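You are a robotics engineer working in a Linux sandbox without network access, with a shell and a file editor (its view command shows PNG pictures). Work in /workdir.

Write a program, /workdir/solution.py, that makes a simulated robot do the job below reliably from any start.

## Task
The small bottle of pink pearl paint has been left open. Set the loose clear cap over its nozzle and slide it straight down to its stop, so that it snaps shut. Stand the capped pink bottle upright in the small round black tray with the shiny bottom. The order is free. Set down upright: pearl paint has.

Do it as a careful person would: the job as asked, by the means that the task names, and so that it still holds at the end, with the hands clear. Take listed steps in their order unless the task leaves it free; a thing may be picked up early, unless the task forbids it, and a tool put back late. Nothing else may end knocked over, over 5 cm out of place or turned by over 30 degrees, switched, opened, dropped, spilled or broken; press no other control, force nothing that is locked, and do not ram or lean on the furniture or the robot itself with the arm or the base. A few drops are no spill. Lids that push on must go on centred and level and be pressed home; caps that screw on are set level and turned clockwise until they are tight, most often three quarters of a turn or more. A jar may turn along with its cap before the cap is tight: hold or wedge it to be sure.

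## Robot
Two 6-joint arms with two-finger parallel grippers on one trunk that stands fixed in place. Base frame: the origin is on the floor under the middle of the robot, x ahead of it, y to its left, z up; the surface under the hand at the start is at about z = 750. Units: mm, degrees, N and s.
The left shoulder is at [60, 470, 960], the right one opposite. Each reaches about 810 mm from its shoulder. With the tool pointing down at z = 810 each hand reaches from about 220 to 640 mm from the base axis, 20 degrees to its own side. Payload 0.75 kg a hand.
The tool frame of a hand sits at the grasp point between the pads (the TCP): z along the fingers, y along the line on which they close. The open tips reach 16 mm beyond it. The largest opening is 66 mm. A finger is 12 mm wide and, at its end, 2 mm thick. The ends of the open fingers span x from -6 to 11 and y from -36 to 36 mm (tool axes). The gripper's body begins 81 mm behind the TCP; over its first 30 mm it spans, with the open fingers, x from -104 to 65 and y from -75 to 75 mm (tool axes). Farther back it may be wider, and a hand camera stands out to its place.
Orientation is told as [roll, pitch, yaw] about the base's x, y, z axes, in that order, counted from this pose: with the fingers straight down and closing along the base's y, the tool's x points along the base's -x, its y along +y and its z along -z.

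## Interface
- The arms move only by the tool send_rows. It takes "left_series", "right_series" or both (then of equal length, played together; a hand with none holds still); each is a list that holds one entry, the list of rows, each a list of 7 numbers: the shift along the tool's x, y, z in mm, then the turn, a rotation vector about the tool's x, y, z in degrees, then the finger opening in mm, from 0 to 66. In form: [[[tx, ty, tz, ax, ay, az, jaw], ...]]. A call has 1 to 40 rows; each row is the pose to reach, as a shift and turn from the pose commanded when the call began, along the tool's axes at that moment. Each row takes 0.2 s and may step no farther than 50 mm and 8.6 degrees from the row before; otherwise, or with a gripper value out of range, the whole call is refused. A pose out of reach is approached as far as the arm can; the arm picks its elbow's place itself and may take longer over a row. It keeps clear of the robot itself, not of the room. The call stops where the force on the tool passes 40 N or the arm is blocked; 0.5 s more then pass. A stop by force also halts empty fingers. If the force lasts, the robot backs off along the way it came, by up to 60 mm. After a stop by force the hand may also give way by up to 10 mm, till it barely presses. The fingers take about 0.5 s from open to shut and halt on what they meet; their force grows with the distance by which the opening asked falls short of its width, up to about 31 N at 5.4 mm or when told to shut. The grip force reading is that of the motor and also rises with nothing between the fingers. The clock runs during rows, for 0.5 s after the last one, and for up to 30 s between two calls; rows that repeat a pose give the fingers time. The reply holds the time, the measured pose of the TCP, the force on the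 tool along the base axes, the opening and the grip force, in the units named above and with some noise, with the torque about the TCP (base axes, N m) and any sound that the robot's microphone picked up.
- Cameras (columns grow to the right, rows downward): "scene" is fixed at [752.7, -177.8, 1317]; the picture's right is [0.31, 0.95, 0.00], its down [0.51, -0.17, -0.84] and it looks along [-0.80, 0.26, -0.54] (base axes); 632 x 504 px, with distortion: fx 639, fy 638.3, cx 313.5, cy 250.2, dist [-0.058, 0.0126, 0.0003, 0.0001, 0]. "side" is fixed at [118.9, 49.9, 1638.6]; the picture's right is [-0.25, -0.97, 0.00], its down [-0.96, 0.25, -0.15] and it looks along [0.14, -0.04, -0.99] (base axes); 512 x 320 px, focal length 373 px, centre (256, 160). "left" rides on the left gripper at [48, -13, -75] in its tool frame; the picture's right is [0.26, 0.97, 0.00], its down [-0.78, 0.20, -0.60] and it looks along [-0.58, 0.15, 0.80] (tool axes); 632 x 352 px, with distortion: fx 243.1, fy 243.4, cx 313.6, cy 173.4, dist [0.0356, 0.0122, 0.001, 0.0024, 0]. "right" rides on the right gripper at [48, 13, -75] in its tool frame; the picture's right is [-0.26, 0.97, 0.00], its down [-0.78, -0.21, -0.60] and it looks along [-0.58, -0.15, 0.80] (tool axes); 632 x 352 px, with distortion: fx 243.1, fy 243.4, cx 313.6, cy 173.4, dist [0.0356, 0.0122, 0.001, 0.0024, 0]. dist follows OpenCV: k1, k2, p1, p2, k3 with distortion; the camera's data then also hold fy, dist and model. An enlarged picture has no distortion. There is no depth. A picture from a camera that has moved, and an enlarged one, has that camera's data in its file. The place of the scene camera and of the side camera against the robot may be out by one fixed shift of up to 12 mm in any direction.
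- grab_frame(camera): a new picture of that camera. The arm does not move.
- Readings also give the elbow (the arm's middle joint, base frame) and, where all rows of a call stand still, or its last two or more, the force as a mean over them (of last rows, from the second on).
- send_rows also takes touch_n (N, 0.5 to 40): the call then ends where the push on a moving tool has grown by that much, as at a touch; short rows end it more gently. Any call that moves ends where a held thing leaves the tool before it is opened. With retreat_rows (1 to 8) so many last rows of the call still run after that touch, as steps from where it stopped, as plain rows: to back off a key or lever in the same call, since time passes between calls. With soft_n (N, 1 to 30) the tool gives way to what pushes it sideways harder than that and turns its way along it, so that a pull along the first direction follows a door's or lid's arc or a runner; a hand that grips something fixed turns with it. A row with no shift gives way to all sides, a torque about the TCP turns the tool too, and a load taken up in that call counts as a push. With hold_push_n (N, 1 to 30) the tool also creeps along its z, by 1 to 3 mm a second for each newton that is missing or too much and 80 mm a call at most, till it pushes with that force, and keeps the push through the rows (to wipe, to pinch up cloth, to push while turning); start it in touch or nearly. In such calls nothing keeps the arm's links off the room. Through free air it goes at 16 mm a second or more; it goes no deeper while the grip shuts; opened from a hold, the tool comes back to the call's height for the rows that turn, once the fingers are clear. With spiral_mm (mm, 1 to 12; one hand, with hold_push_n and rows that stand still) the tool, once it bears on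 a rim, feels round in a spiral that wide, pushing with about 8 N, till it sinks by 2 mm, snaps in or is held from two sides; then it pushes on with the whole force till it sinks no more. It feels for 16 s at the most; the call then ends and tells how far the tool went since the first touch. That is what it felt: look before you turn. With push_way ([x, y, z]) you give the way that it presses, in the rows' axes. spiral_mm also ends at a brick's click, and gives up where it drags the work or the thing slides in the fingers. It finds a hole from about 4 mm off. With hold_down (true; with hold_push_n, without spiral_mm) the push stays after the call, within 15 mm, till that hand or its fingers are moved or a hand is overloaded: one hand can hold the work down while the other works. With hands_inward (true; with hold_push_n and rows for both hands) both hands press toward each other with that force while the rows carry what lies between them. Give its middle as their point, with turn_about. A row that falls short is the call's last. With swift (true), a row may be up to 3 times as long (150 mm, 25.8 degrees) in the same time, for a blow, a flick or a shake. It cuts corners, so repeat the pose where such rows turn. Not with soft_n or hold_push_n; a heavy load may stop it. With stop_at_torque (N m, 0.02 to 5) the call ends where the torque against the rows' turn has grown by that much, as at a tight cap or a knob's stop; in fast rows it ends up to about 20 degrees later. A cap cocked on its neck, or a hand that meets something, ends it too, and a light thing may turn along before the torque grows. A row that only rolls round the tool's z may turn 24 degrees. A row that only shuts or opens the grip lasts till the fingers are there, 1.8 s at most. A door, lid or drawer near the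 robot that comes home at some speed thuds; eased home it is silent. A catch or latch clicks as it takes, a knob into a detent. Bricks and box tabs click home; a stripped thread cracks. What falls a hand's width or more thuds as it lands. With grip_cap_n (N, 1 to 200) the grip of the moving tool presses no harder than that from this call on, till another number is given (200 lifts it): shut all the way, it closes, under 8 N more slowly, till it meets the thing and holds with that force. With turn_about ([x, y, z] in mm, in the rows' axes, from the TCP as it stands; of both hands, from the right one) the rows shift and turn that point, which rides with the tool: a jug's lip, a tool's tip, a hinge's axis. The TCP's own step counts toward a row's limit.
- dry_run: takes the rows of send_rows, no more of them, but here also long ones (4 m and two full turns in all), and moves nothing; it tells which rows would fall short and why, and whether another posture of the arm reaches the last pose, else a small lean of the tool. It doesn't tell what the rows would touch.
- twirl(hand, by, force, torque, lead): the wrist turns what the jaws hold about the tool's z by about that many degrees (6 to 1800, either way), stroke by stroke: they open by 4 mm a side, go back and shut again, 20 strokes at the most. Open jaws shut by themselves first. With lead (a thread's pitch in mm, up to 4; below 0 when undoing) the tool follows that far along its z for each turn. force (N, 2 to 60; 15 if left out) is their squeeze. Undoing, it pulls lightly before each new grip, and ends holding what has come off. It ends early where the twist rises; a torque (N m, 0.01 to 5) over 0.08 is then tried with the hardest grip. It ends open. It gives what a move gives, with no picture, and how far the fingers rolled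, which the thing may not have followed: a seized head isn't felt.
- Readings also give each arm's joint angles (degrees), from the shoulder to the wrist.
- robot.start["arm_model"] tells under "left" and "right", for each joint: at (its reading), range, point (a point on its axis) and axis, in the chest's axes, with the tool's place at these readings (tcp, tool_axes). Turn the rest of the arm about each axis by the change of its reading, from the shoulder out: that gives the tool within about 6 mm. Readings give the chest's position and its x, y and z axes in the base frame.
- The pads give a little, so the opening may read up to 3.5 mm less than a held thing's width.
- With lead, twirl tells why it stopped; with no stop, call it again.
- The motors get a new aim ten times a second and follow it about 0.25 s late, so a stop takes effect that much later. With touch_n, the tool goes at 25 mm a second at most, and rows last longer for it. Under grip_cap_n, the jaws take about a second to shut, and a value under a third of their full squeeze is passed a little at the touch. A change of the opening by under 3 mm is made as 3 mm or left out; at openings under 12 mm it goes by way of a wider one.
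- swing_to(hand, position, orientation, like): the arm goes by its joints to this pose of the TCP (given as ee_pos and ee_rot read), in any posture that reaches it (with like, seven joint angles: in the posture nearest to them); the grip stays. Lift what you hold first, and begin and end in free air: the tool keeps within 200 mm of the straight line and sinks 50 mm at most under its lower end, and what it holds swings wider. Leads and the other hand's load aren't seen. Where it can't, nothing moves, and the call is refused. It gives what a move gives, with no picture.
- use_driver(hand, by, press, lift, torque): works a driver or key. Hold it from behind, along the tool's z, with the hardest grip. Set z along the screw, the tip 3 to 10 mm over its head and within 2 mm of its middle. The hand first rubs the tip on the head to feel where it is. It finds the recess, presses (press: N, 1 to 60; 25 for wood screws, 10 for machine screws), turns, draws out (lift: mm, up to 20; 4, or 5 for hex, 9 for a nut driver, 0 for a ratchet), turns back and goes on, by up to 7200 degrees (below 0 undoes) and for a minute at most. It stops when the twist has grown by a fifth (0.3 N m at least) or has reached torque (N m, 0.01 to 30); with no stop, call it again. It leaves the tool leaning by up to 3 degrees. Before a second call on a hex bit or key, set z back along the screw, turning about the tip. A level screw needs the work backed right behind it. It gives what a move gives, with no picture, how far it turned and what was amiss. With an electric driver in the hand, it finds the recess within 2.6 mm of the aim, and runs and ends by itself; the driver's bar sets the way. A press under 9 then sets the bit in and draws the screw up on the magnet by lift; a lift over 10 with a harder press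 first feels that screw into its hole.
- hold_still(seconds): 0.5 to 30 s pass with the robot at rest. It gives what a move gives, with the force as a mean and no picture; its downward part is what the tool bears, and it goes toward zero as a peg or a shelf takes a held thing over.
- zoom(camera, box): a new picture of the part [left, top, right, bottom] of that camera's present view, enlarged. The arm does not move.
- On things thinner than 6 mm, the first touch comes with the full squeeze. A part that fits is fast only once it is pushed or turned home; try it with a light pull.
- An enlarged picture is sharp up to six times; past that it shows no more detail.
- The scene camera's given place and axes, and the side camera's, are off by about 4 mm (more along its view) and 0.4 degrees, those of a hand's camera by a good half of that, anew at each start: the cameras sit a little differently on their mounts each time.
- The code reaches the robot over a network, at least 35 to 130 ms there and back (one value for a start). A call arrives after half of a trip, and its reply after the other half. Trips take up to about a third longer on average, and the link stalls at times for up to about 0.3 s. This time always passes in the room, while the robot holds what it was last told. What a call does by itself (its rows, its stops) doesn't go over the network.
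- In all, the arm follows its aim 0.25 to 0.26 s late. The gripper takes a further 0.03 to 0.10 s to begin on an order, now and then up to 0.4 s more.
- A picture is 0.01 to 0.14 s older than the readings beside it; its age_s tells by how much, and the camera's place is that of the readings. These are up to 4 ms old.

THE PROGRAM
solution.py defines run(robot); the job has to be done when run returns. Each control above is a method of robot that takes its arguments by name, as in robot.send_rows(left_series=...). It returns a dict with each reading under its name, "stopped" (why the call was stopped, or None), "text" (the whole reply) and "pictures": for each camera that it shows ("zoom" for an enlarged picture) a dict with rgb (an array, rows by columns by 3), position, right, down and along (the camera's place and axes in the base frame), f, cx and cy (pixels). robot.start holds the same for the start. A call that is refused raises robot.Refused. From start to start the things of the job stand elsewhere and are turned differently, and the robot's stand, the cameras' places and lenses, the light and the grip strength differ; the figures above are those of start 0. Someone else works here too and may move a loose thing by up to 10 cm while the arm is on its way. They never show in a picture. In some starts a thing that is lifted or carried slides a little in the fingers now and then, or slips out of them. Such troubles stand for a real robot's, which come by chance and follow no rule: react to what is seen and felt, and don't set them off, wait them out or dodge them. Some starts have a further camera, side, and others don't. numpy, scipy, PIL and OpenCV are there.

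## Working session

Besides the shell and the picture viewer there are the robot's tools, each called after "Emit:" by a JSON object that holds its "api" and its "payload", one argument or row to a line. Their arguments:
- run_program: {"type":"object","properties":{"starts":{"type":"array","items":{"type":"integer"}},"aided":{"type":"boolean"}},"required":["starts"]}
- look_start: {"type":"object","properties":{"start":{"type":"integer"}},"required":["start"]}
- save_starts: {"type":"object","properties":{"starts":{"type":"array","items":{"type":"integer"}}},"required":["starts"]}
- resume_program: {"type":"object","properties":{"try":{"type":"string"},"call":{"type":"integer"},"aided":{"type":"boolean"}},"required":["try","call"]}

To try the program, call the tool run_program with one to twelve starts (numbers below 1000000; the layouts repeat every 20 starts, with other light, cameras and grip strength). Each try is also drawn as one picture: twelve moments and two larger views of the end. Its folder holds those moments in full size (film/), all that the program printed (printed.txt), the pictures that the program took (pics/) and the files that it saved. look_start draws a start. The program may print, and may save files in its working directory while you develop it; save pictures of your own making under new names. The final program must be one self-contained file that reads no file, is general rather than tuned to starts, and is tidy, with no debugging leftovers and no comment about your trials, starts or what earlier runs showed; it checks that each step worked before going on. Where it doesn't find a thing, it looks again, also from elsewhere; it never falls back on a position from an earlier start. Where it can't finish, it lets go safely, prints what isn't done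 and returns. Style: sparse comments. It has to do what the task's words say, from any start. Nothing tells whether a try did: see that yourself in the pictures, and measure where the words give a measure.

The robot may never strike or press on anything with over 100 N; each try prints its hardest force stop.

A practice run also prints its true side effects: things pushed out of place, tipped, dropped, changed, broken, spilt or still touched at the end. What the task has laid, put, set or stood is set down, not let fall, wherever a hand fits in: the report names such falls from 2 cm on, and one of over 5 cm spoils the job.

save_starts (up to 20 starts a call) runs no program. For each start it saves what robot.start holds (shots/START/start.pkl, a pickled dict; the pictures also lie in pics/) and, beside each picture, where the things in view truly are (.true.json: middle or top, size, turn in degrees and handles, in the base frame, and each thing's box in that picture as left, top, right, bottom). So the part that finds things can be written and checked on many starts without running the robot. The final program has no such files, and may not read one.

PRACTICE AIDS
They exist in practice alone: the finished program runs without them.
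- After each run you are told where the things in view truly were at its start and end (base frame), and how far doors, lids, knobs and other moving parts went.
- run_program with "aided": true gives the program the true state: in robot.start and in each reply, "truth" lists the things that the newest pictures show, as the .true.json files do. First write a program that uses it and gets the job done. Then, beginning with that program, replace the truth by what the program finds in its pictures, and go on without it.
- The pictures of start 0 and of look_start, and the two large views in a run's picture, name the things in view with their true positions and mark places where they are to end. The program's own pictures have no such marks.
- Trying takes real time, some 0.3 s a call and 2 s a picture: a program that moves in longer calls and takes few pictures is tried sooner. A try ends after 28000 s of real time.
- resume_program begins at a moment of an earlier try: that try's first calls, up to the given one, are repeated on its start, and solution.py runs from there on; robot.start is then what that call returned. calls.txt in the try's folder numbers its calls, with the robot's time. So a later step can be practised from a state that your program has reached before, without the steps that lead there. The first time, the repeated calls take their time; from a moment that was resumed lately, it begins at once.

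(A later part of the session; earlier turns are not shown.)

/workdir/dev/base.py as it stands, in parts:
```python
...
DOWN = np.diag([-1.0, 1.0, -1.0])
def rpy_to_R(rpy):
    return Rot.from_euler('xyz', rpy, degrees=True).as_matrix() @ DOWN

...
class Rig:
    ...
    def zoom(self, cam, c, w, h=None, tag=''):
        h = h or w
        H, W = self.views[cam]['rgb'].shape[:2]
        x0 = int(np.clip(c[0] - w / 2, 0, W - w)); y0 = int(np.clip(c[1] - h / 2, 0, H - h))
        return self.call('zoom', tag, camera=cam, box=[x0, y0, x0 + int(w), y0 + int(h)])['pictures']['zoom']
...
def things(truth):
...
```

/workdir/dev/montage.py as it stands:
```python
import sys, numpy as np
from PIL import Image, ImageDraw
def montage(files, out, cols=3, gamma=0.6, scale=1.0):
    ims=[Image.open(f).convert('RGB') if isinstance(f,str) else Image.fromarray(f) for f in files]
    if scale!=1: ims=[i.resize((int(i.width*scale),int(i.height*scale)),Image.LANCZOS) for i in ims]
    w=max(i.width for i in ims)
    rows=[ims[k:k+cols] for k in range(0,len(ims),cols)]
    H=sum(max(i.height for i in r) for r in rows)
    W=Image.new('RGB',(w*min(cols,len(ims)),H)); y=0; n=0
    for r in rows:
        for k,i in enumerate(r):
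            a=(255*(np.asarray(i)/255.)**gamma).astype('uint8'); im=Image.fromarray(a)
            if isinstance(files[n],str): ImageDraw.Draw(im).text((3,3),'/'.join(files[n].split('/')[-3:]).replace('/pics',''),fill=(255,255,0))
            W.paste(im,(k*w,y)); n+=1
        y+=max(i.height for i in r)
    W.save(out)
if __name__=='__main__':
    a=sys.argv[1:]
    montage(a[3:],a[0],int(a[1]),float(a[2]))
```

```bash
cd /workdir; python3 - <<'E'
import pickle,numpy as np
start,log=pickle.load(open('runs/012_start20/log.pkl','rb'))
last=None
for n,tag,kw,r,c in log:
    if n=='grab_frame': last=r['pictures'][kw['camera']]
    if n=='zoom':
        z=r['pictures']['zoom']; print(kw['box'],z['rgb'].shape,z['f'],z['cx'],z['cy'],z['along'],last['along'],last['f'],last['cx'],last['cy'],list(z))
start,log=pickle.load(open('runs/005_start17/log.pkl','rb'))
for n,tag,kw,r,c in log:
    if n=='zoom':
        z=r['pictures']['zoom']; print(kw['box'],z['rgb'].shape,z['f'],z['cx'],z['cy'],z['along'],start['pictures']['scene']['along'],start['pictures']['scene']['f'])
E
ls runs/013_start24/pics/*zoom*png | head -3; python3 -c "
from PIL import Image;import glob
print([Image.open(f).size for f in glob.glob('/workdir/runs/013_start24/pics/*zoom.png')])"
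```

```text
[211, 91, 421, 208] (351, 632, 3) 732.5 309.8 247.0 [ 0.5939 -0.0022 -0.8045] [ 0.5939 -0.0022 -0.8045] 243.1 313.6 173.4 ['position', 'right', 'down', 'along', 'f', 'cx', 'cy', 'age_s', 'rgb']
[211, 91, 421, 208] (351, 632, 3) 732.5 309.8 247.0 [ 0.5941 -0.0038 -0.8043] [ 0.5941 -0.0038 -0.8043] 243.1 313.6 173.4 ['position', 'right', 'down', 'along', 'f', 'cx', 'cy', 'age_s', 'rgb']
[211, 91, 421, 208] (351, 632, 3) 732.5 309.8 247.0 [ 0.5926 -0.004  -0.8054] [ 0.5926 -0.0041 -0.8054] 243.1 313.6 173.4 ['position', 'right', 'down', 'along', 'f', 'cx', 'cy', 'age_s', 'rgb']
[242, 44, 382, 122] (351, 632, 3) 1102.4 323.9 581.5 [-0.374   0.4638 -0.8031] [-0.374   0.4638 -0.8031] 243.1 313.6 173.4 ['position', 'right', 'down', 'along', 'f', 'cx', 'cy', 'age_s', 'rgb']
[239, 79, 379, 157] (351, 632, 3) 1100.0 337.0 424.7 [-0.3756  0.4623 -0.8034] [-0.3755  0.4623 -0.8033] 243.1 313.6 173.4 ['position', 'right', 'down', 'along', 'f', 'cx', 'cy', 'age_s', 'rgb']
[189, 31, 449, 176] (351, 632, 3) 596.4 304.2 344.7 [ 0.5135  0.3016 -0.8033] [ 0.5135  0.3016 -0.8033] 243.1 313.6 173.4 ['position', 'right', 'down', 'along', 'f', 'cx', 'cy', 'age_s', 'rgb']
[189, 48, 449, 193] (351, 632, 3) 593.7 304.4 303.2 [ 0.5141  0.3034 -0.8023] [ 0.5141  0.3034 -0.8023] 243.1 313.6 173.4 ['position', 'right', 'down', 'along', 'f', 'cx', 'cy', 'age_s', 'rgb']
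[175, 0, 435, 145] (351, 632, 3) 597.4 337.5 419.0 [ 0.7189  0.5002 -0.4827] [ 0.7189  0.5002 -0.4827] 243.1 313.6 173.4 ['position', 'right', 'down', 'along', 'f', 'cx', 'cy', 'age_s', 'rgb']
[211, 91, 421, 208] (351, 632, 3) 732.5 309.8 247.0 [ 0.6008 -0.0053 -0.7993] [ 0.6008 -0.0053 -0.7993] 243.1 313.6 173.4 ['position', 'right', 'down', 'along', 'f', 'cx', 'cy', 'age_s', 'rgb']
[211, 91, 421, 208] (351, 632, 3) 732.5 309.8 247.0 [ 0.6012 -0.006  -0.799 ] [ 0.6012 -0.006  -0.799 ] 243.1 313.6 173.4 ['position', 'right', 'down', 'along', 'f', 'cx', 'cy', 'age_s', 'rgb']
[211, 91, 421, 208] (351, 632, 3) 732.5 309.8 247.0 [ 0.6015 -0.0065 -0.7988] [ 0.6015 -0.0065 -0.7988] 243.1 313.6 173.4 ['position', 'right', 'down', 'along', 'f', 'cx', 'cy', 'age_s', 'rgb']
[0, 168, 211, 336] (504, 632, 3) 1873.3 932.8 247.0 [-0.6573 -0.2084 -0.7242] [-0.6573 -0.2084 -0.7242] 639.0
[0, 336, 211, 504] (504, 632, 3) 1854.7 930.3 -249.7 [-0.6573 -0.2084 -0.7242] [-0.6573 -0.2084 -0.7242] 639.0
[210, 168, 421, 336] (504, 632, 3) 1908.7 309.9 246.7 [-0.6573 -0.2084 -0.7242] [-0.6573 -0.2084 -0.7242] 639.0
[210, 336, 421, 504] (504, 632, 3) 1888.3 309.9 -254.3 [-0.6573 -0.2084 -0.7242] [-0.6573 -0.2084 -0.7242] 639.0
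[421, 168, 632, 336] (504, 632, 3) 1873.3 -315.9 246.8 [-0.6573 -0.2084 -0.7242] [-0.6573 -0.2084 -0.7242] 639.0
[421, 336, 632, 504] (504, 632, 3) 1854.0 -312.8 -249.6 [-0.6573 -0.2084 -0.7242] [-0.6573 -0.2084 -0.7242] 639.0
runs/013_start24/pics/006_zoom.png
runs/013_start24/pics/009_zoom.png
runs/013_start24/pics/012_zoom.png
[(632, 351), (632, 351), (632, 351)]
```

```bash
mkdir -p /workdir/src; cd /workdir; cat > dev/geo.py <<'E'
import sys,pickle; sys.path.insert(0,'/workdir/dev')
import numpy as np, cv2
from scipy.optimize import least_squares
from scipy.spatial.transform import Rotation as Rot
from base import rpy_to_R, things, DOWN
from montage import montage
np.set_printoptions(precision=2,suppress=True,linewidth=200)
def shots(run):
    start,log=pickle.load(open(run+'/log.pkl','rb')); last=start; out=[]
    for n,tag,kw,r,c in log:
        if 'left_ee_pos' in r: last=r
        if n=='zoom' and kw['camera'] in('left','right'):
            h=kw['camera']
            out.append(dict(tag=tag,pic=r['pictures']['zoom'],side=h,p=np.array(last[h+'_ee_pos']),R=rpy_to_R(last[h+'_ee_rot']),jaw=last[h+'_opening'],T=things(start['truth']),run=run))
    return out
E
cat > dev/t3.py <<'E'
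from geo import *
S=[s for r in ('runs/012_start20','runs/012_start21') for s in shots(r) if s['tag']=='jawzoom']
ims=[]
for s in S[:6]:
    pic=s['pic']; im=pic['rgb'].copy()
    def pr(P):
        d=s['p']+s['R']@np.array(P)-pic['position']; z=d@pic['along']
        return (int(pic['cx']+pic['f']*(d@pic['right'])/z),int(pic['cy']+pic['f']*(d@pic['down'])/z))
    for sg in(-1,1):
        y=sg*s['jaw']/2
        for x in (-6,-3,0,3,6): cv2.circle(im,pr([x,y,16]),2,(0,255,0) if x else (255,0,0),-1)
    ims.append(im); print(s['side'],s['jaw'],s['R'].T@(pic['position']-s['p']))
montage(ims,'pics/m.png',3,0.7)
E
cd dev; cd ..; PYTHONPATH=dev python3 dev/t3.py
```

```text
Traceback (most recent call last):
  File "/workdir/dev/t3.py", line 1, in <module>
    from geo import *
  File "/workdir/dev/geo.py", line 2, in <module>
    import numpy as np, cv2
ModuleNotFoundError: No module named 'cv2'
```

View /workdir/pics/m.png

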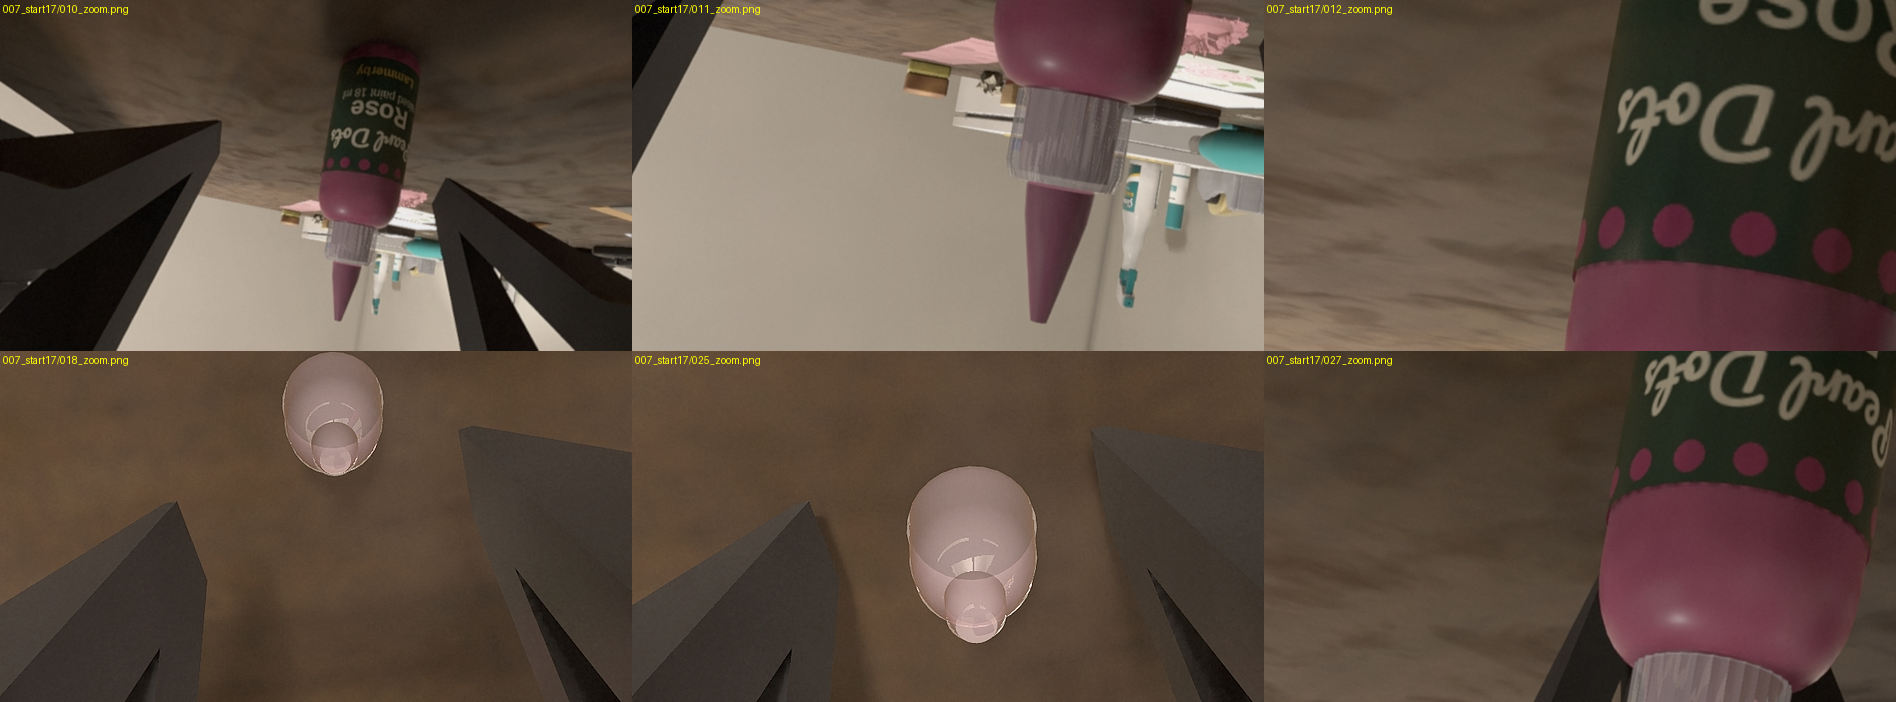

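```bash
cd /workdir; python3 dev/t3.py
```

```text
right 65.9 [ 48.07  12.79 -74.77]
right 40.0 [ 48.1   12.71 -74.87]
right 14.0 [ 48.23  12.71 -74.99]
left 65.9 [ 47.39 -12.14 -76.35]
left 40.0 [ 47.39 -12.14 -76.25]
left 14.0 [ 47.24 -12.36 -76.41]
```

View /workdir/pics/m.png

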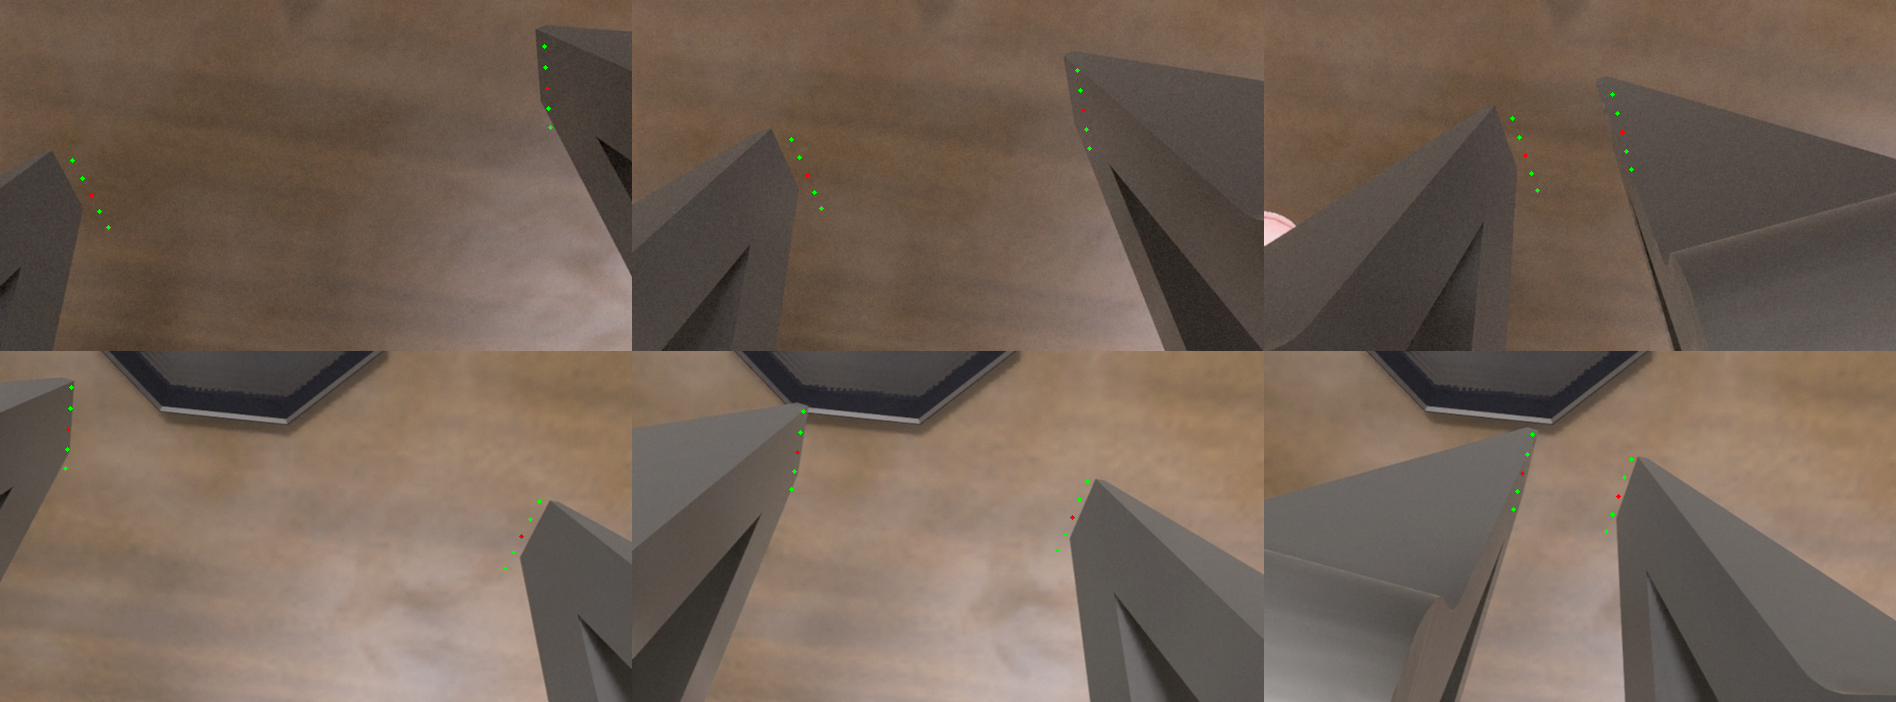

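```bash
cd /workdir; cat > dev/t4.py <<'E'
from geo import *
S=[s for r in ('runs/012_start20','runs/012_start21','runs/012_start28','runs/012_start32','runs/012_start36') for s in shots(r) if s['tag']=='capzoom'][::2]+shots('runs/013_start24')[:0]
import glob
from PIL import Image
rgb=[s['pic']['rgb'] for s in S]+[np.array(Image.open(f).convert('RGB')) for f in sorted(glob.glob('runs/013_start24/pics/*zoom.png'))]
ims=[]
for a in rgb:
    a=a[:,140:500]
    L=np.log(cv2.GaussianBlur(a.astype(np.float32),(0,0),1.0)+8)
    ims.append(a)
    for w,g in(((.5,-1,.5),1200),((0,-1,1),800),((1/3,1/3,1/3),300)):
        f=L@np.float32(w); f=f-np.median(f)
        ims.append(np.dstack([np.clip(100+g*f,0,255).astype('uint8')]*3))
montage(ims,'pics/m.png',8,1,0.65)
E
python3 dev/t4.py
```

```text
Traceback (most recent call last):
  File "/workdir/dev/t4.py", line 2, in <module>
    S=[s for r in ('runs/012_start20','runs/012_start21','runs/012_start28','runs/012_start32','runs/012_start36') for s in shots(r) if s['tag']=='capzoom'][::2]+shots('runs/013_start24')[:0]
                                                                                                                                                                  ~~~~~^^^^^^^^^^^^^^^^^^^^
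  File "/workdir/dev/geo.py", line 9, in shots
    start,log=pickle.load(open(run+'/log.pkl','rb')); last=start; out=[]
                          ~~~~^^^^^^^^^^^^^^^^^^^^^
FileNotFoundError: [Errno 2] No such file or directory: 'runs/013_start24/log.pkl'
```

View /workdir/pics/m.png

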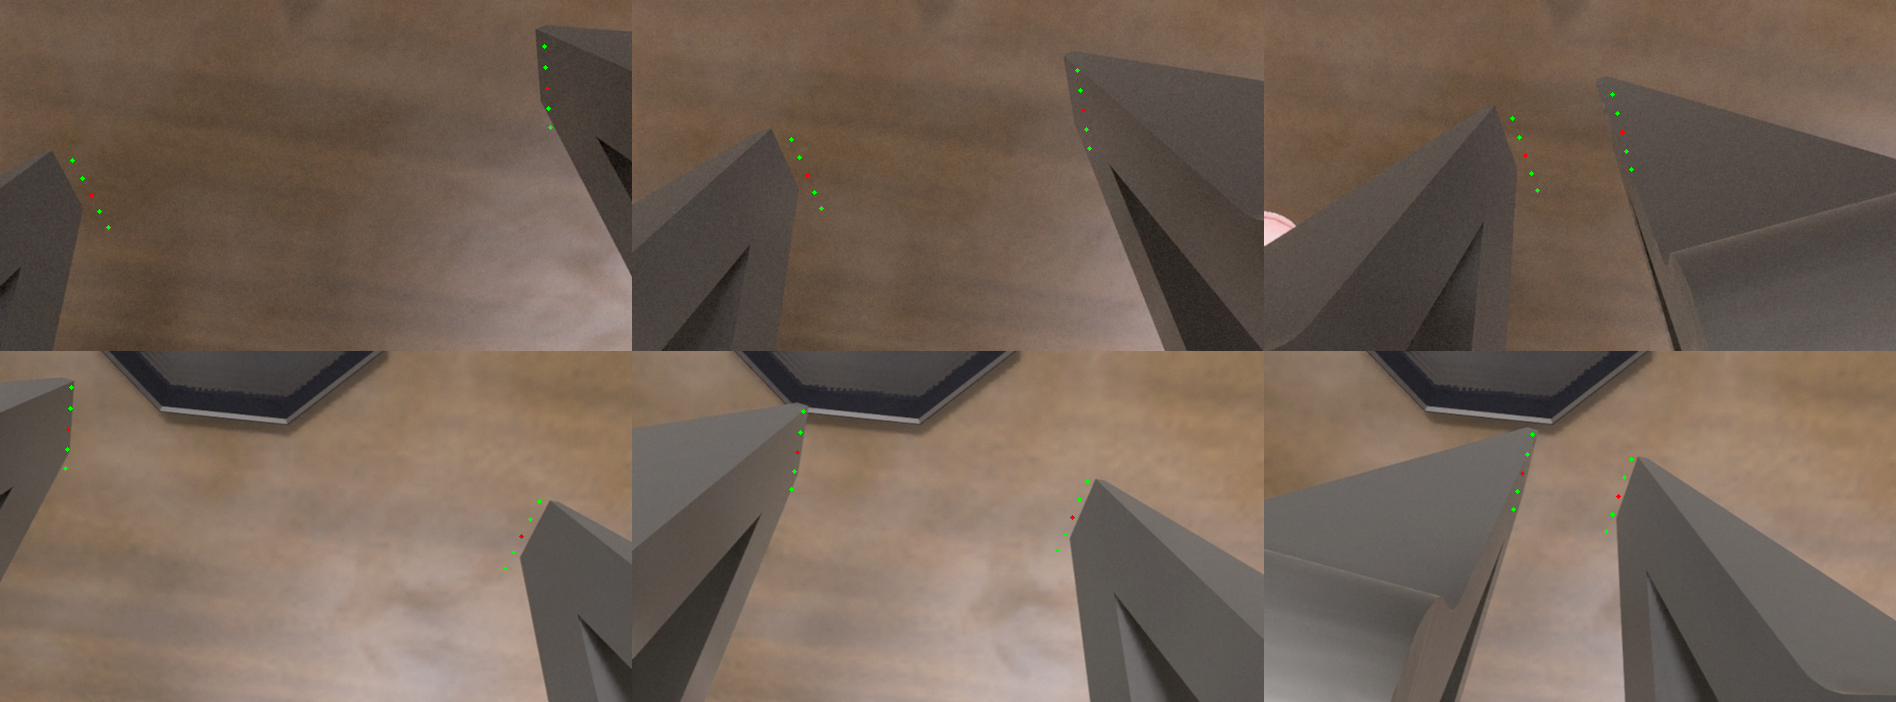

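```bash
cd /workdir; sed -i "s/+shots('runs\/013_start24')\[:0\]//" dev/t4.py; python3 dev/t4.py && echo ok
```

```text
ok
```

View /workdir/pics/m.png

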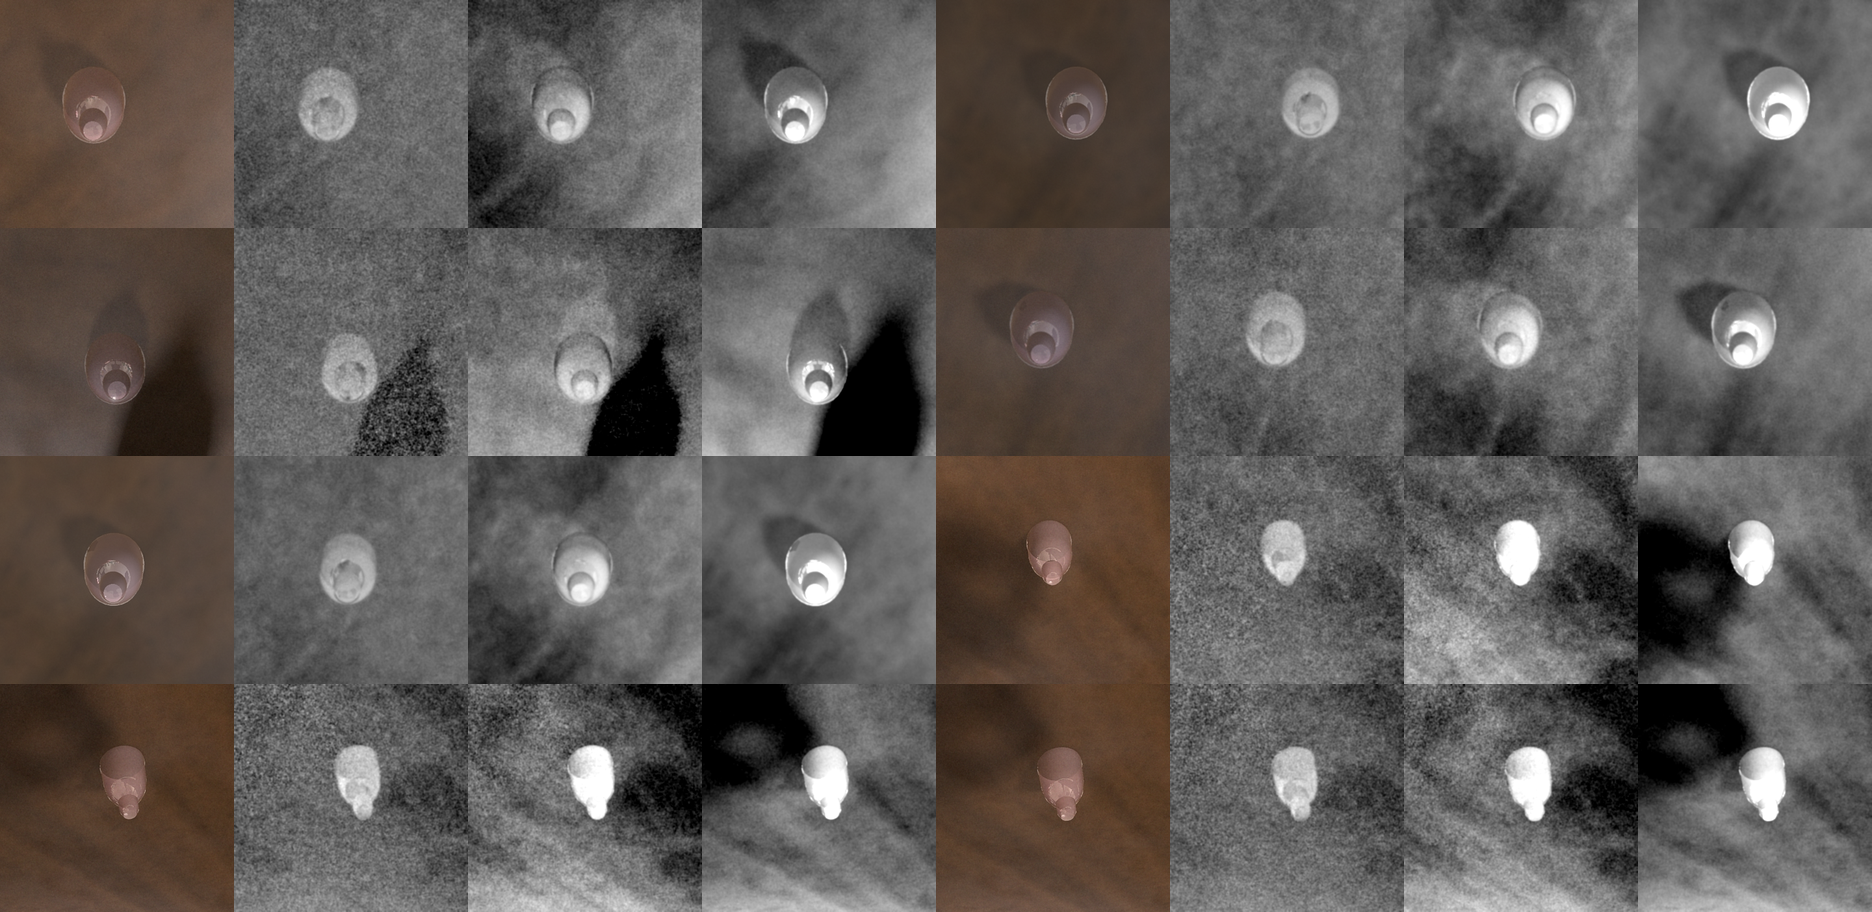

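```bash
cd /workdir; cat > src/a_head.py <<'E'
"""Cap the pink pearl paint bottle and stand it in the black tray."""
from collections import namedtuple

import cv2
import numpy as np
from scipy.spatial.transform import Rotation

TABLE = 750.0
UP = np.array([0.0, 0.0, 1.0])
DOWN = np.diag([-1.0, 1.0, -1.0])


def turn(vector):
    return cv2.Rodrigues(np.radians(np.asarray(vector, float)))[0]


def turn_vector(R):
    return Rotation.from_matrix(R).as_rotvec(degrees=True)


def unit(v):
    return v / (np.linalg.norm(v) + 1e-12)


def angle_between(a, b):
    return np.degrees(np.arctan2(np.linalg.norm(np.cross(a, b)), a @ b))


def turn_onto(a, b):
    return turn(unit(np.cross(a, b)) * angle_between(a, b))


def heading(yaw):
    return turn(yaw * UP)[:, 0]


def azimuth(v):
    return np.degrees(np.arctan2(v[1], v[0]))


def apart(a, b):
    return np.linalg.norm((a - b)[:2])


def at_height(p, z):
    return np.array([p[0], p[1], z])


def tool_axes(yaw, tilt=0.0):
    """Fingers down, leaning by tilt so that they point along yaw."""
    return turn(yaw * UP) @ turn([0, -tilt, 0]) @ DOWN

E
cat > src/c_vision.py <<'E'

# ---------------------------------------------------------------- pictures

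class View:
    """A picture without distortion, with its camera's place."""

    def __init__(self, picture):
        self.rgb = picture['rgb']
        self.size = np.array(self.rgb.shape[1::-1])
        self.place = np.array(picture['position'], float)
        self.axes = np.array([picture[k] for k in ('right', 'down', 'along')], float)
        self.f = picture['f']
        self.centre = np.array([picture['cx'], picture['cy']]) - 0.5
        self.fingers = []
        self.cache = {}

    def colours(self, blur):
        if blur not in self.cache:
            smooth = cv2.GaussianBlur(self.rgb.astype(np.float32), (0, 0), blur)
            self.cache[blur] = np.log(smooth + 8) @ CHANNELS.T
        return self.cache[blur]

    def project(self, points):
        d = (points - self.place) @ self.axes.T
        return self.centre + self.f * d[..., :2] / np.maximum(d[..., 2:], 5.0)

    def lift(self, uv, z):
        ray = np.r_[(uv - self.centre) / self.f, 1] @ self.axes
        return self.place + ray * (z - self.place[2]) / min(ray[2], -1e-3)

    def scale(self, point):
        return self.f / max((point - self.place) @ self.axes[2], 5.0)

    def shows(self, uv, margin=0):
        return np.all((uv >= margin) & (uv <= self.size - 1 - margin), axis=-1)

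    def hull(self, cloud):
        uv = self.project(cloud)
        order = cv2.convexHull(uv.astype(np.float32), returnPoints=False)[:, 0]
        side = np.roll(uv[order], -1, 0) - uv[order]
        length = np.linalg.norm(side, axis=1)
        return order, uv[order], length, side[:, ::-1] * [1, -1] / (length[:, None] + 1e-9)

    def hidden(self, uv, cloud, margin):
        _, corners, length, normals = self.hull(cloud)
        keep = length > 1e-3
        return (uv @ normals[keep].T - (corners * normals).sum(1)[keep]).max(1) < margin

    def open_area(self, clouds, margin):
        mask = np.ones(self.rgb.shape[:2], np.uint8)
        for cloud in clouds:
            cv2.fillConvexPoly(mask, np.round(self.hull(cloud)[1]).astype(np.int32), 0)
        return cv2.erode(mask, np.ones((2 * margin + 1,) * 2, np.uint8))


def outline(view, shape, origin, axes, cover):
    """Visible edge points of a shape (in its own axes), their normals and their colour's sign."""
    clouds = [origin + part @ axes.T for part in shape.parts]
    depth = [np.linalg.norm(cloud.mean(0) - view.place) for cloud in clouds]
    spacing = np.clip(shape.grain * view.scale(origin), 2, 5)
    cover = [(cloud, 4) for cloud in cover]
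    points, normals, signs = [], [], []
    for k in np.argsort(depth):
        order, _, length, normal = view.hull(clouds[k])
        ends = np.cumsum(length)
        along = np.arange(0, ends[-1], max(spacing, ends[-1] / 1500))
        i = np.searchsorted(ends, along, side='right')
        a, b = order[i], np.roll(order, -1)[i]
        share = 1 - (ends[i] - along) / length[i]
        far = (clouds[k] - view.place) @ view.axes[2]
        share = share * far[a] / (share * far[a] + (1 - share) * far[b])
        body = shape.parts[k][a] + share[:, None] * (shape.parts[k][b] - shape.parts[k][a])
        uv = view.project(origin + body @ axes.T)
        seen = view.shows(uv, 4)
        for cloud, margin in cover:
            seen &= ~view.hidden(uv, cloud, margin)
        cover.append((clouds[k], 2))
        points.append(body[seen])
        normals.append(normal[i][seen])
        signs.append(np.full(seen.sum(), shape.signs[k]))
    return np.vstack(points), np.vstack(normals), np.concatenate(signs)


def slide(view, shape, origin, guesses, cover, reach):
    """Slides the outline over the picture, for each guess of the axes; best matches first."""
    scale = view.scale(origin)
    shrink = max(1.0, shape.grain * scale)
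    small = lambda image: cv2.resize(image, None, fx=1 / shrink, fy=1 / shrink, interpolation=cv2.INTER_AREA)
    colour = cv2.GaussianBlur(small(view.colours(1.0)[..., shape.channel]), (0, 0), 1.0)
    slope = np.dstack(np.gradient(colour)[::-1])
    slope /= np.linalg.norm(slope, axis=2, keepdims=True) + shape.contrast
    slope *= small(view.open_area(cover, int(2 * shrink)))[..., None]
    pad = int(reach * scale / shrink) + 1
    slope = np.pad(slope, ((pad, pad), (pad, pad), (0, 0))).astype(np.float32)
    matches = []
    for axes in guesses:
        start = origin - axes @ shape.middle
        body, normals, signs = outline(view, shape, start, axes, [])
        if np.abs(signs).sum() < 8:
            continue
        cells = np.round((view.project(start + body @ axes.T) + 0.5) / shrink - 0.5).astype(int)
        cells = np.clip(cells, 0, np.array(colour.shape[::-1]) - 1)
        kernel = np.zeros(colour.shape + (2,), np.float32)
        np.add.at(kernel, (cells[:, 1], cells[:, 0]), -normals * signs[:, None] / np.abs(signs).sum())
        scores = cv2.matchTemplate(slope, kernel, cv2.TM_CCORR)
        _, score, _, best = cv2.minMaxLoc(scores)
        shift = view.lift(view.project(origin) + (np.array(best) - pad) * shrink, origin[2]) - origin
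        matches.append((score, start + shift, axes))
    return sorted(matches, key=lambda match: -match[0])


def edge_offsets(view, shape, uv, normals, signs, reach):
    """How far along each normal the picture's edge lies, and how clear that edge is."""
    stride = max(1.0, reach / 5)
    steps = np.arange(-6, 7) * stride if reach > 5 else np.arange(-reach - 1, reach + 2.0)
    spots = (uv[:, None] + steps[None, :, None] * normals[:, None]).astype(np.float32)
    colours = cv2.remap(view.colours(2.0 if stride > 2 else 1.0), spots, None, cv2.INTER_LINEAR,
                        borderMode=cv2.BORDER_REPLICATE)
    slope = (colours[:, :-2] - colours[:, 2:]) / 2
    strength = np.linalg.norm(slope * EDGE_WEIGHTS, axis=2)
    if reach > 5:
        signed = slope[..., shape.channel] * signs[:, None] * EDGE_WEIGHTS[shape.channel]
        strength = np.where(signs[:, None] != 0, np.maximum(signed, 0), 0.3 * strength)
    steps = steps[1:-1]
    best = (strength * np.exp(-0.5 * (steps / reach) ** 2)).argmax(1).clip(1, len(steps) - 2)
    before, peak, after = (strength[np.arange(len(uv)), best + k] for k in (-1, 0, 1))
    fine = (0.5 * (after - before) / np.maximum(2 * peak - before - after, 1e-6)).clip(-1, 1)
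    return steps[best] + fine * stride, peak / (peak + 0.02)


def refine(view, shape, origin, axes, cover, doubt, frame=np.eye(3)):
    """Fits the outline to the edges; doubt is how far shift and turn may stray along the frame's axes."""
    stiffness = np.kron(np.eye(2), frame) @ np.diag(np.asarray(doubt, float) ** -2) @ np.kron(np.eye(2), frame).T
    moved = np.zeros(6)
    grain = shape.grain * view.scale(origin)
    for reach in [max(6.0, k * grain) for k in (4, 3, 2, 1.5)] + [4, 3, 2, 2]:
        body, normals, signs = outline(view, shape, origin, axes, cover)
        if len(body) < 20:
            return None
        points = origin + body @ axes.T
        offsets, clear = edge_offsets(view, shape, view.project(points), normals, signs, reach)
        d = (points - view.place) @ view.axes.T
        pull = np.c_[normals, -(normals * d[:, :2]).sum(1) / d[:, 2]] @ view.axes * view.f / d[:, 2:]
        pivot = origin + axes @ shape.middle
        jacobian = np.c_[pull, np.radians(np.cross(points - pivot, pull))]
        step, spread = np.zeros(6), 0.35 * reach
        for width in (3, 1.5, 1, 1):
            weights = clear / (1 + ((jacobian @ step - offsets) / (width * spread)) ** 2) / (2 * spread) ** 2
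            step = np.linalg.solve((jacobian.T * weights) @ jacobian + stiffness,
                                   (jacobian.T * weights) @ offsets - stiffness @ moved)
        moved += step
        axes = turn(step[3:]) @ axes
        origin = pivot + step[:3] - axes @ shape.middle
    return Sighting(shape, origin, axes, agreement(view, shape, origin, axes, cover))


def agreement(view, shape, origin, axes, cover):
    """From 0 to 1: how well the picture's colour changes across the outline as it should."""
    body, normals, signs = outline(view, shape, origin, axes, cover)
    if np.abs(signs).sum() < 15:
        return 0.0
    uv = view.project(origin + body @ axes.T)
    gap = max(2.0, 1.2 * shape.grain * view.scale(origin))
    ways = np.stack([-normals, normals, normals[:, ::-1] * [1, -1], normals[:, ::-1] * [-1, 1]], 1)
    colour = cv2.remap(view.colours(2.0 if gap > 3 else 1.0), (uv[:, None] + gap * ways).astype(np.float32), None,
                       cv2.INTER_LINEAR, borderMode=cv2.BORDER_REPLICATE)[..., shape.channel]
    across, along = colour[:, 0] - colour[:, 1], colour[:, 2] - colour[:, 3]
    return float(signs @ (across / (np.hypot(across, along) + 2 * shape.contrast)) / np.abs(signs).sum())


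def match(view, shape, middle, guesses, reach, doubt, cover=(), frame=np.eye(3), tries=1):
    cover = view.fingers + list(cover)
    found = [refine(view, shape, origin, axes, cover, doubt, frame)
             for _, origin, axes in slide(view, shape, middle, guesses, cover, reach)[:tries]]
    return max(filter(None, found), key=lambda s: s.score, default=None)

E
cat > src/b_shapes.py <<'E'

# ---------------------------------------------------------------- shapes

# Pictures are read as pinkness, blueness and brightness of the logarithmic colours.
CHANNELS = np.float32([[0.5, -1, 0.5], [-0.5, 0, 0.5], [1 / 3, 1 / 3, 1 / 3]])
PINK, COOL, BRIGHT = range(3)
EDGE_WEIGHTS = np.float32([2.0, 2.0, 1.0])

# A shape is a set of convex parts; a sign tells whether a part has more of the colour than its surroundings.
Shape = namedtuple('Shape', 'name parts signs channel contrast grain middle')


class Sighting(namedtuple('Sighting', 'shape foot axes score')):
    @property
    def axis(self):
        return self.axes[:, 2]

    @property
    def middle(self):
        return self.foot + self.axes @ self.shape.middle

    @property
    def upright(self):
        return angle_between(self.axis, UP) < 12

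    @property
    def clouds(self):
        return [self.foot + part @ self.axes.T for part in self.shape.parts]


def lathe(*profile, sides=40):
    a = np.linspace(0, 2 * np.pi, sides, endpoint=False)
    return np.vstack([np.c_[r * np.cos(a), r * np.sin(a), np.full(sides, z)] for r, z in profile])


E
cat > dev/learn.py <<'E'
from geo import *
import json,glob,os
from PIL import Image
for f in ('a_head','b_shapes','c_vision'): exec(open(f'/workdir/src/{f}.py').read())
def finger_parts(v,jaw):
    x0,x1,zt,th,xb0,xb1,yo,gap=v
    out=[]
    for s in(-1,1):
        y=jaw/2+gap
        out.append(np.array([[x0,y,zt],[x1,y,zt],[x0,y+th,zt],[x1,y+th,zt],[xb0,y,-45],[xb1,y,-45],[xb0,y+yo,-45],[xb1,y+yo,-45]])*[1,s,1])
    return out
def draw(view,s,cover=(),gam=0.7):
    im=(255*(view.rgb/255.)**gam).astype('uint8').copy()
    if s is None: return im
    b,n,sg=outline(view,s.shape,s.foot,s.axes,list(view.fingers)+list(cover))
    for u in view.project(s.foot+b@s.axes.T): im[int(round(u[1])),int(round(u[0]))]=(0,255,0); im[int(round(u[1])),int(round(u[0]))+1]=(0,255,0)
    cv2.putText(im,'%.2f'%s.score,(5,20),0,0.6,(255,255,0),1)
    return im
def bundle(items,make,v0,sig,doubt,extra=None,iters=6,reach=(4,3,3,2,2,2),shared=None):
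    """items: dicts with view, foot, axes, cover, arg. make(v,arg)->Shape"""
    v=np.array(v0,float); sig=np.array(sig,float); n=len(v)
    for it in range(iters):
        H=np.zeros((n+6*len(items),)*2); g=np.zeros(len(H)); H[:n,:n]=np.diag(sig**-2.); g[:n]=-(v-v0)/sig**2; res=[]
        for k,I in enumerate(items):
            view=I['view']; sh=make(v,I.get('arg')); o,A=I['foot'],I['axes']
            body,nor,sg=outline(view,sh,o,A,I['cover'])
            P=o+body@A.T; uv=view.project(P)
            off,cl=edge_offsets(view,sh,uv,nor,sg,reach[it])
            d=(P-view.place)@view.axes.T
            pull=np.c_[nor,-(nor*d[:,:2]).sum(1)/d[:,2]]@view.axes*view.f/d[:,2:]
            J=np.zeros((len(P),len(H)))
            J[:,n+6*k:n+6*k+6]=np.c_[pull,np.radians(np.cross(P-o,pull))]
            def sd(shape):
                D=[]
                for part in shape.parts:
                    _,c,l,nn=view.hull(o+part@A.T); kk=l>1e-3
                    D.append((uv@nn[kk].T-(c*nn).sum(1)[kk]).max(1))
                return np.array(D)
            D0=sd(sh); own=np.abs(D0).argmin(0); ar=np.arange(len(P))
            for j in range(n):
                w=v.copy(); w[j]+=0.03
                J[:,j]=-(sd(make(w,I.get('arg')))[own,ar]-D0[own,ar])/0.03
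            W=cl/(1+(off/(0.35*reach[it]))**2)/1.5**2
            H+=(J.T*W)@J; g+=(J.T*W)@off
            sl=slice(n+6*k,n+6*k+6); I.setdefault('moved',np.zeros(6))
            H[sl,sl]+=np.diag(np.array(doubt,float)**-2); g[sl]-=I['moved']/np.array(doubt,float)**2
            res.append(np.abs(off))
        if extra: extra(H,g,v,n,items)
        st=np.linalg.solve(H,g); v+=st[:n]
        for k,I in enumerate(items):
            s=st[n+6*k:n+6*k+6]; I['foot']=I['foot']+s[:3]; I['axes']=turn(s[3:])@I['axes']; I['moved']+=s
    print('med resid',np.median(np.concatenate(res)),'v',v)
    return v
RUNS=['runs/012_start%d'%k for k in (20,21,28,32,36)]
def toolview(s):
    v=View(s['pic']); v.place=s['R'].T@(v.place-s['p']); v.axes=v.axes@s['R']; return v
E
cat > dev/l1.py <<'E'
from learn import *
S=[s for r in RUNS for s in shots(r) if s['tag']=='jawzoom']
mk=lambda v,jaw: Shape('f',finger_parts(v,jaw),[1,1],COOL,0.01,0.6,np.array([2,0,10.]))
v=np.array([-2.5,7.5,16,1.5,-18,23,35,0.])
items=[]
for s in S:
    view=toolview(s); sh=mk(v,s['jaw'])
    r=refine(view,sh._replace(grain=1.0),np.zeros(3),np.eye(3),[],[2,2,2,.3,.3,.3])
    items.append(dict(view=view,foot=r.foot,axes=r.axes,cover=[],arg=s['jaw']))
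v=bundle(items,mk,v,[2,2,.01,1,10,10,10,1],[2,2,2,.25,.25,.25],iters=10,reach=(20,20,12,12,8,6,4,3,2,2))
for I,s in zip(items,S): print(s['run'][-2:],s['side'],s['jaw'],I['foot'],turn_vector(I['axes']))
montage([draw(I['view'],Sighting(mk(v,I['arg']),I['foot'],I['axes'],0)) for I in items[:6]],'pics/m.png',3,1)
E
python3 dev/l1.py
```

```text
med resid 0.39445310831069946 v [-2.45  8.   16.    1.59 -9.03 19.63 30.33  0.25]
20 right 65.9 [ 0.86 -1.06 -0.97] [ 0.48 -0.22 -0.07]
20 right 40.0 [ 0.72 -1.34 -0.75] [0.31 0.2  0.09]
20 right 14.0 [-0.01 -2.04  1.36] [-0.52  0.03 -0.33]
20 left 65.9 [-0.81  0.47 -0.86] [-0.25 -0.24  0.18]
20 left 40.0 [-0.6  -0.15 -1.99] [-0.38  0.27 -0.39]
20 left 14.0 [-0.74  0.41 -1.81] [ 0.19  0.23 -0.01]
21 right 66.0 [0.34 0.93 4.8 ] [ 0.21 -0.16 -0.12]
21 right 40.0 [0.66 1.84 3.28] [0.36 0.16 0.4 ]
21 right 14.0 [1.11 1.32 2.14] [-0.56  0.02 -0.34]
21 left 66.0 [ 0.93  0.7  -1.23] [-0.27 -0.27  0.36]
21 left 40.0 [ 1.17 -0.57 -2.81] [-0.47  0.14 -0.39]
21 left 14.0 [-0.07  0.54  0.31] [0.35 0.01 0.7 ]
28 right 66.0 [-1.28  1.34  1.88] [ 0.39 -0.14 -0.25]
28 right 40.0 [-0.75  2.    0.42] [0.42 0.2  0.38]
28 right 13.9 [-1.68  0.88  2.68] [-0.67  0.01 -1.04]
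28 left 66.0 [ 1.16 -0.35 -2.9 ] [-0.2  -0.2   0.21]
28 left 40.0 [ 1.49 -1.1  -4.32] [-0.51  0.25 -0.43]
28 left 13.9 [-0.23  0.5   0.71] [ 0.51 -0.09  0.98]
32 right 66.0 [ 0.97 -1.04 -0.32] [ 0.66 -0.29 -0.25]
32 right 39.9 [ 1.33 -0.29 -1.9 ] [0.29 0.18 0.33]
32 right 14.1 [-0.05 -1.36  1.6 ] [-0.34  0.17 -0.32]
32 left 66.0 [ 0.91  0.28 -2.04] [-0.24 -0.26  0.14]
32 left 39.9 [ 1.58 -0.51 -3.87] [-0.4   0.26 -0.52]
32 left 14.1 [-0.07  0.82  1.26] [0.51 0.07 0.57]
36 right 66.0 [-1.6  -0.33  4.62] [ 0.45 -0.23  0.27]
36 right 40.0 [-1.41 -0.24  3.11] [-0.03  0.2   0.54]
36 right 13.9 [-0.67 -0.66  2.21] [-0.59  0.21  0.15]
36 left 66.0 [ 1.5   1.22 -2.64] [-0.2  -0.23 -0.02]
36 left 40.0 [ 2.01  0.13 -4.2 ] [-0.29  0.42 -0.68]
36 left 13.9 [ 1.03  1.46 -1.7 ] [0.66 0.41 0.26]
```

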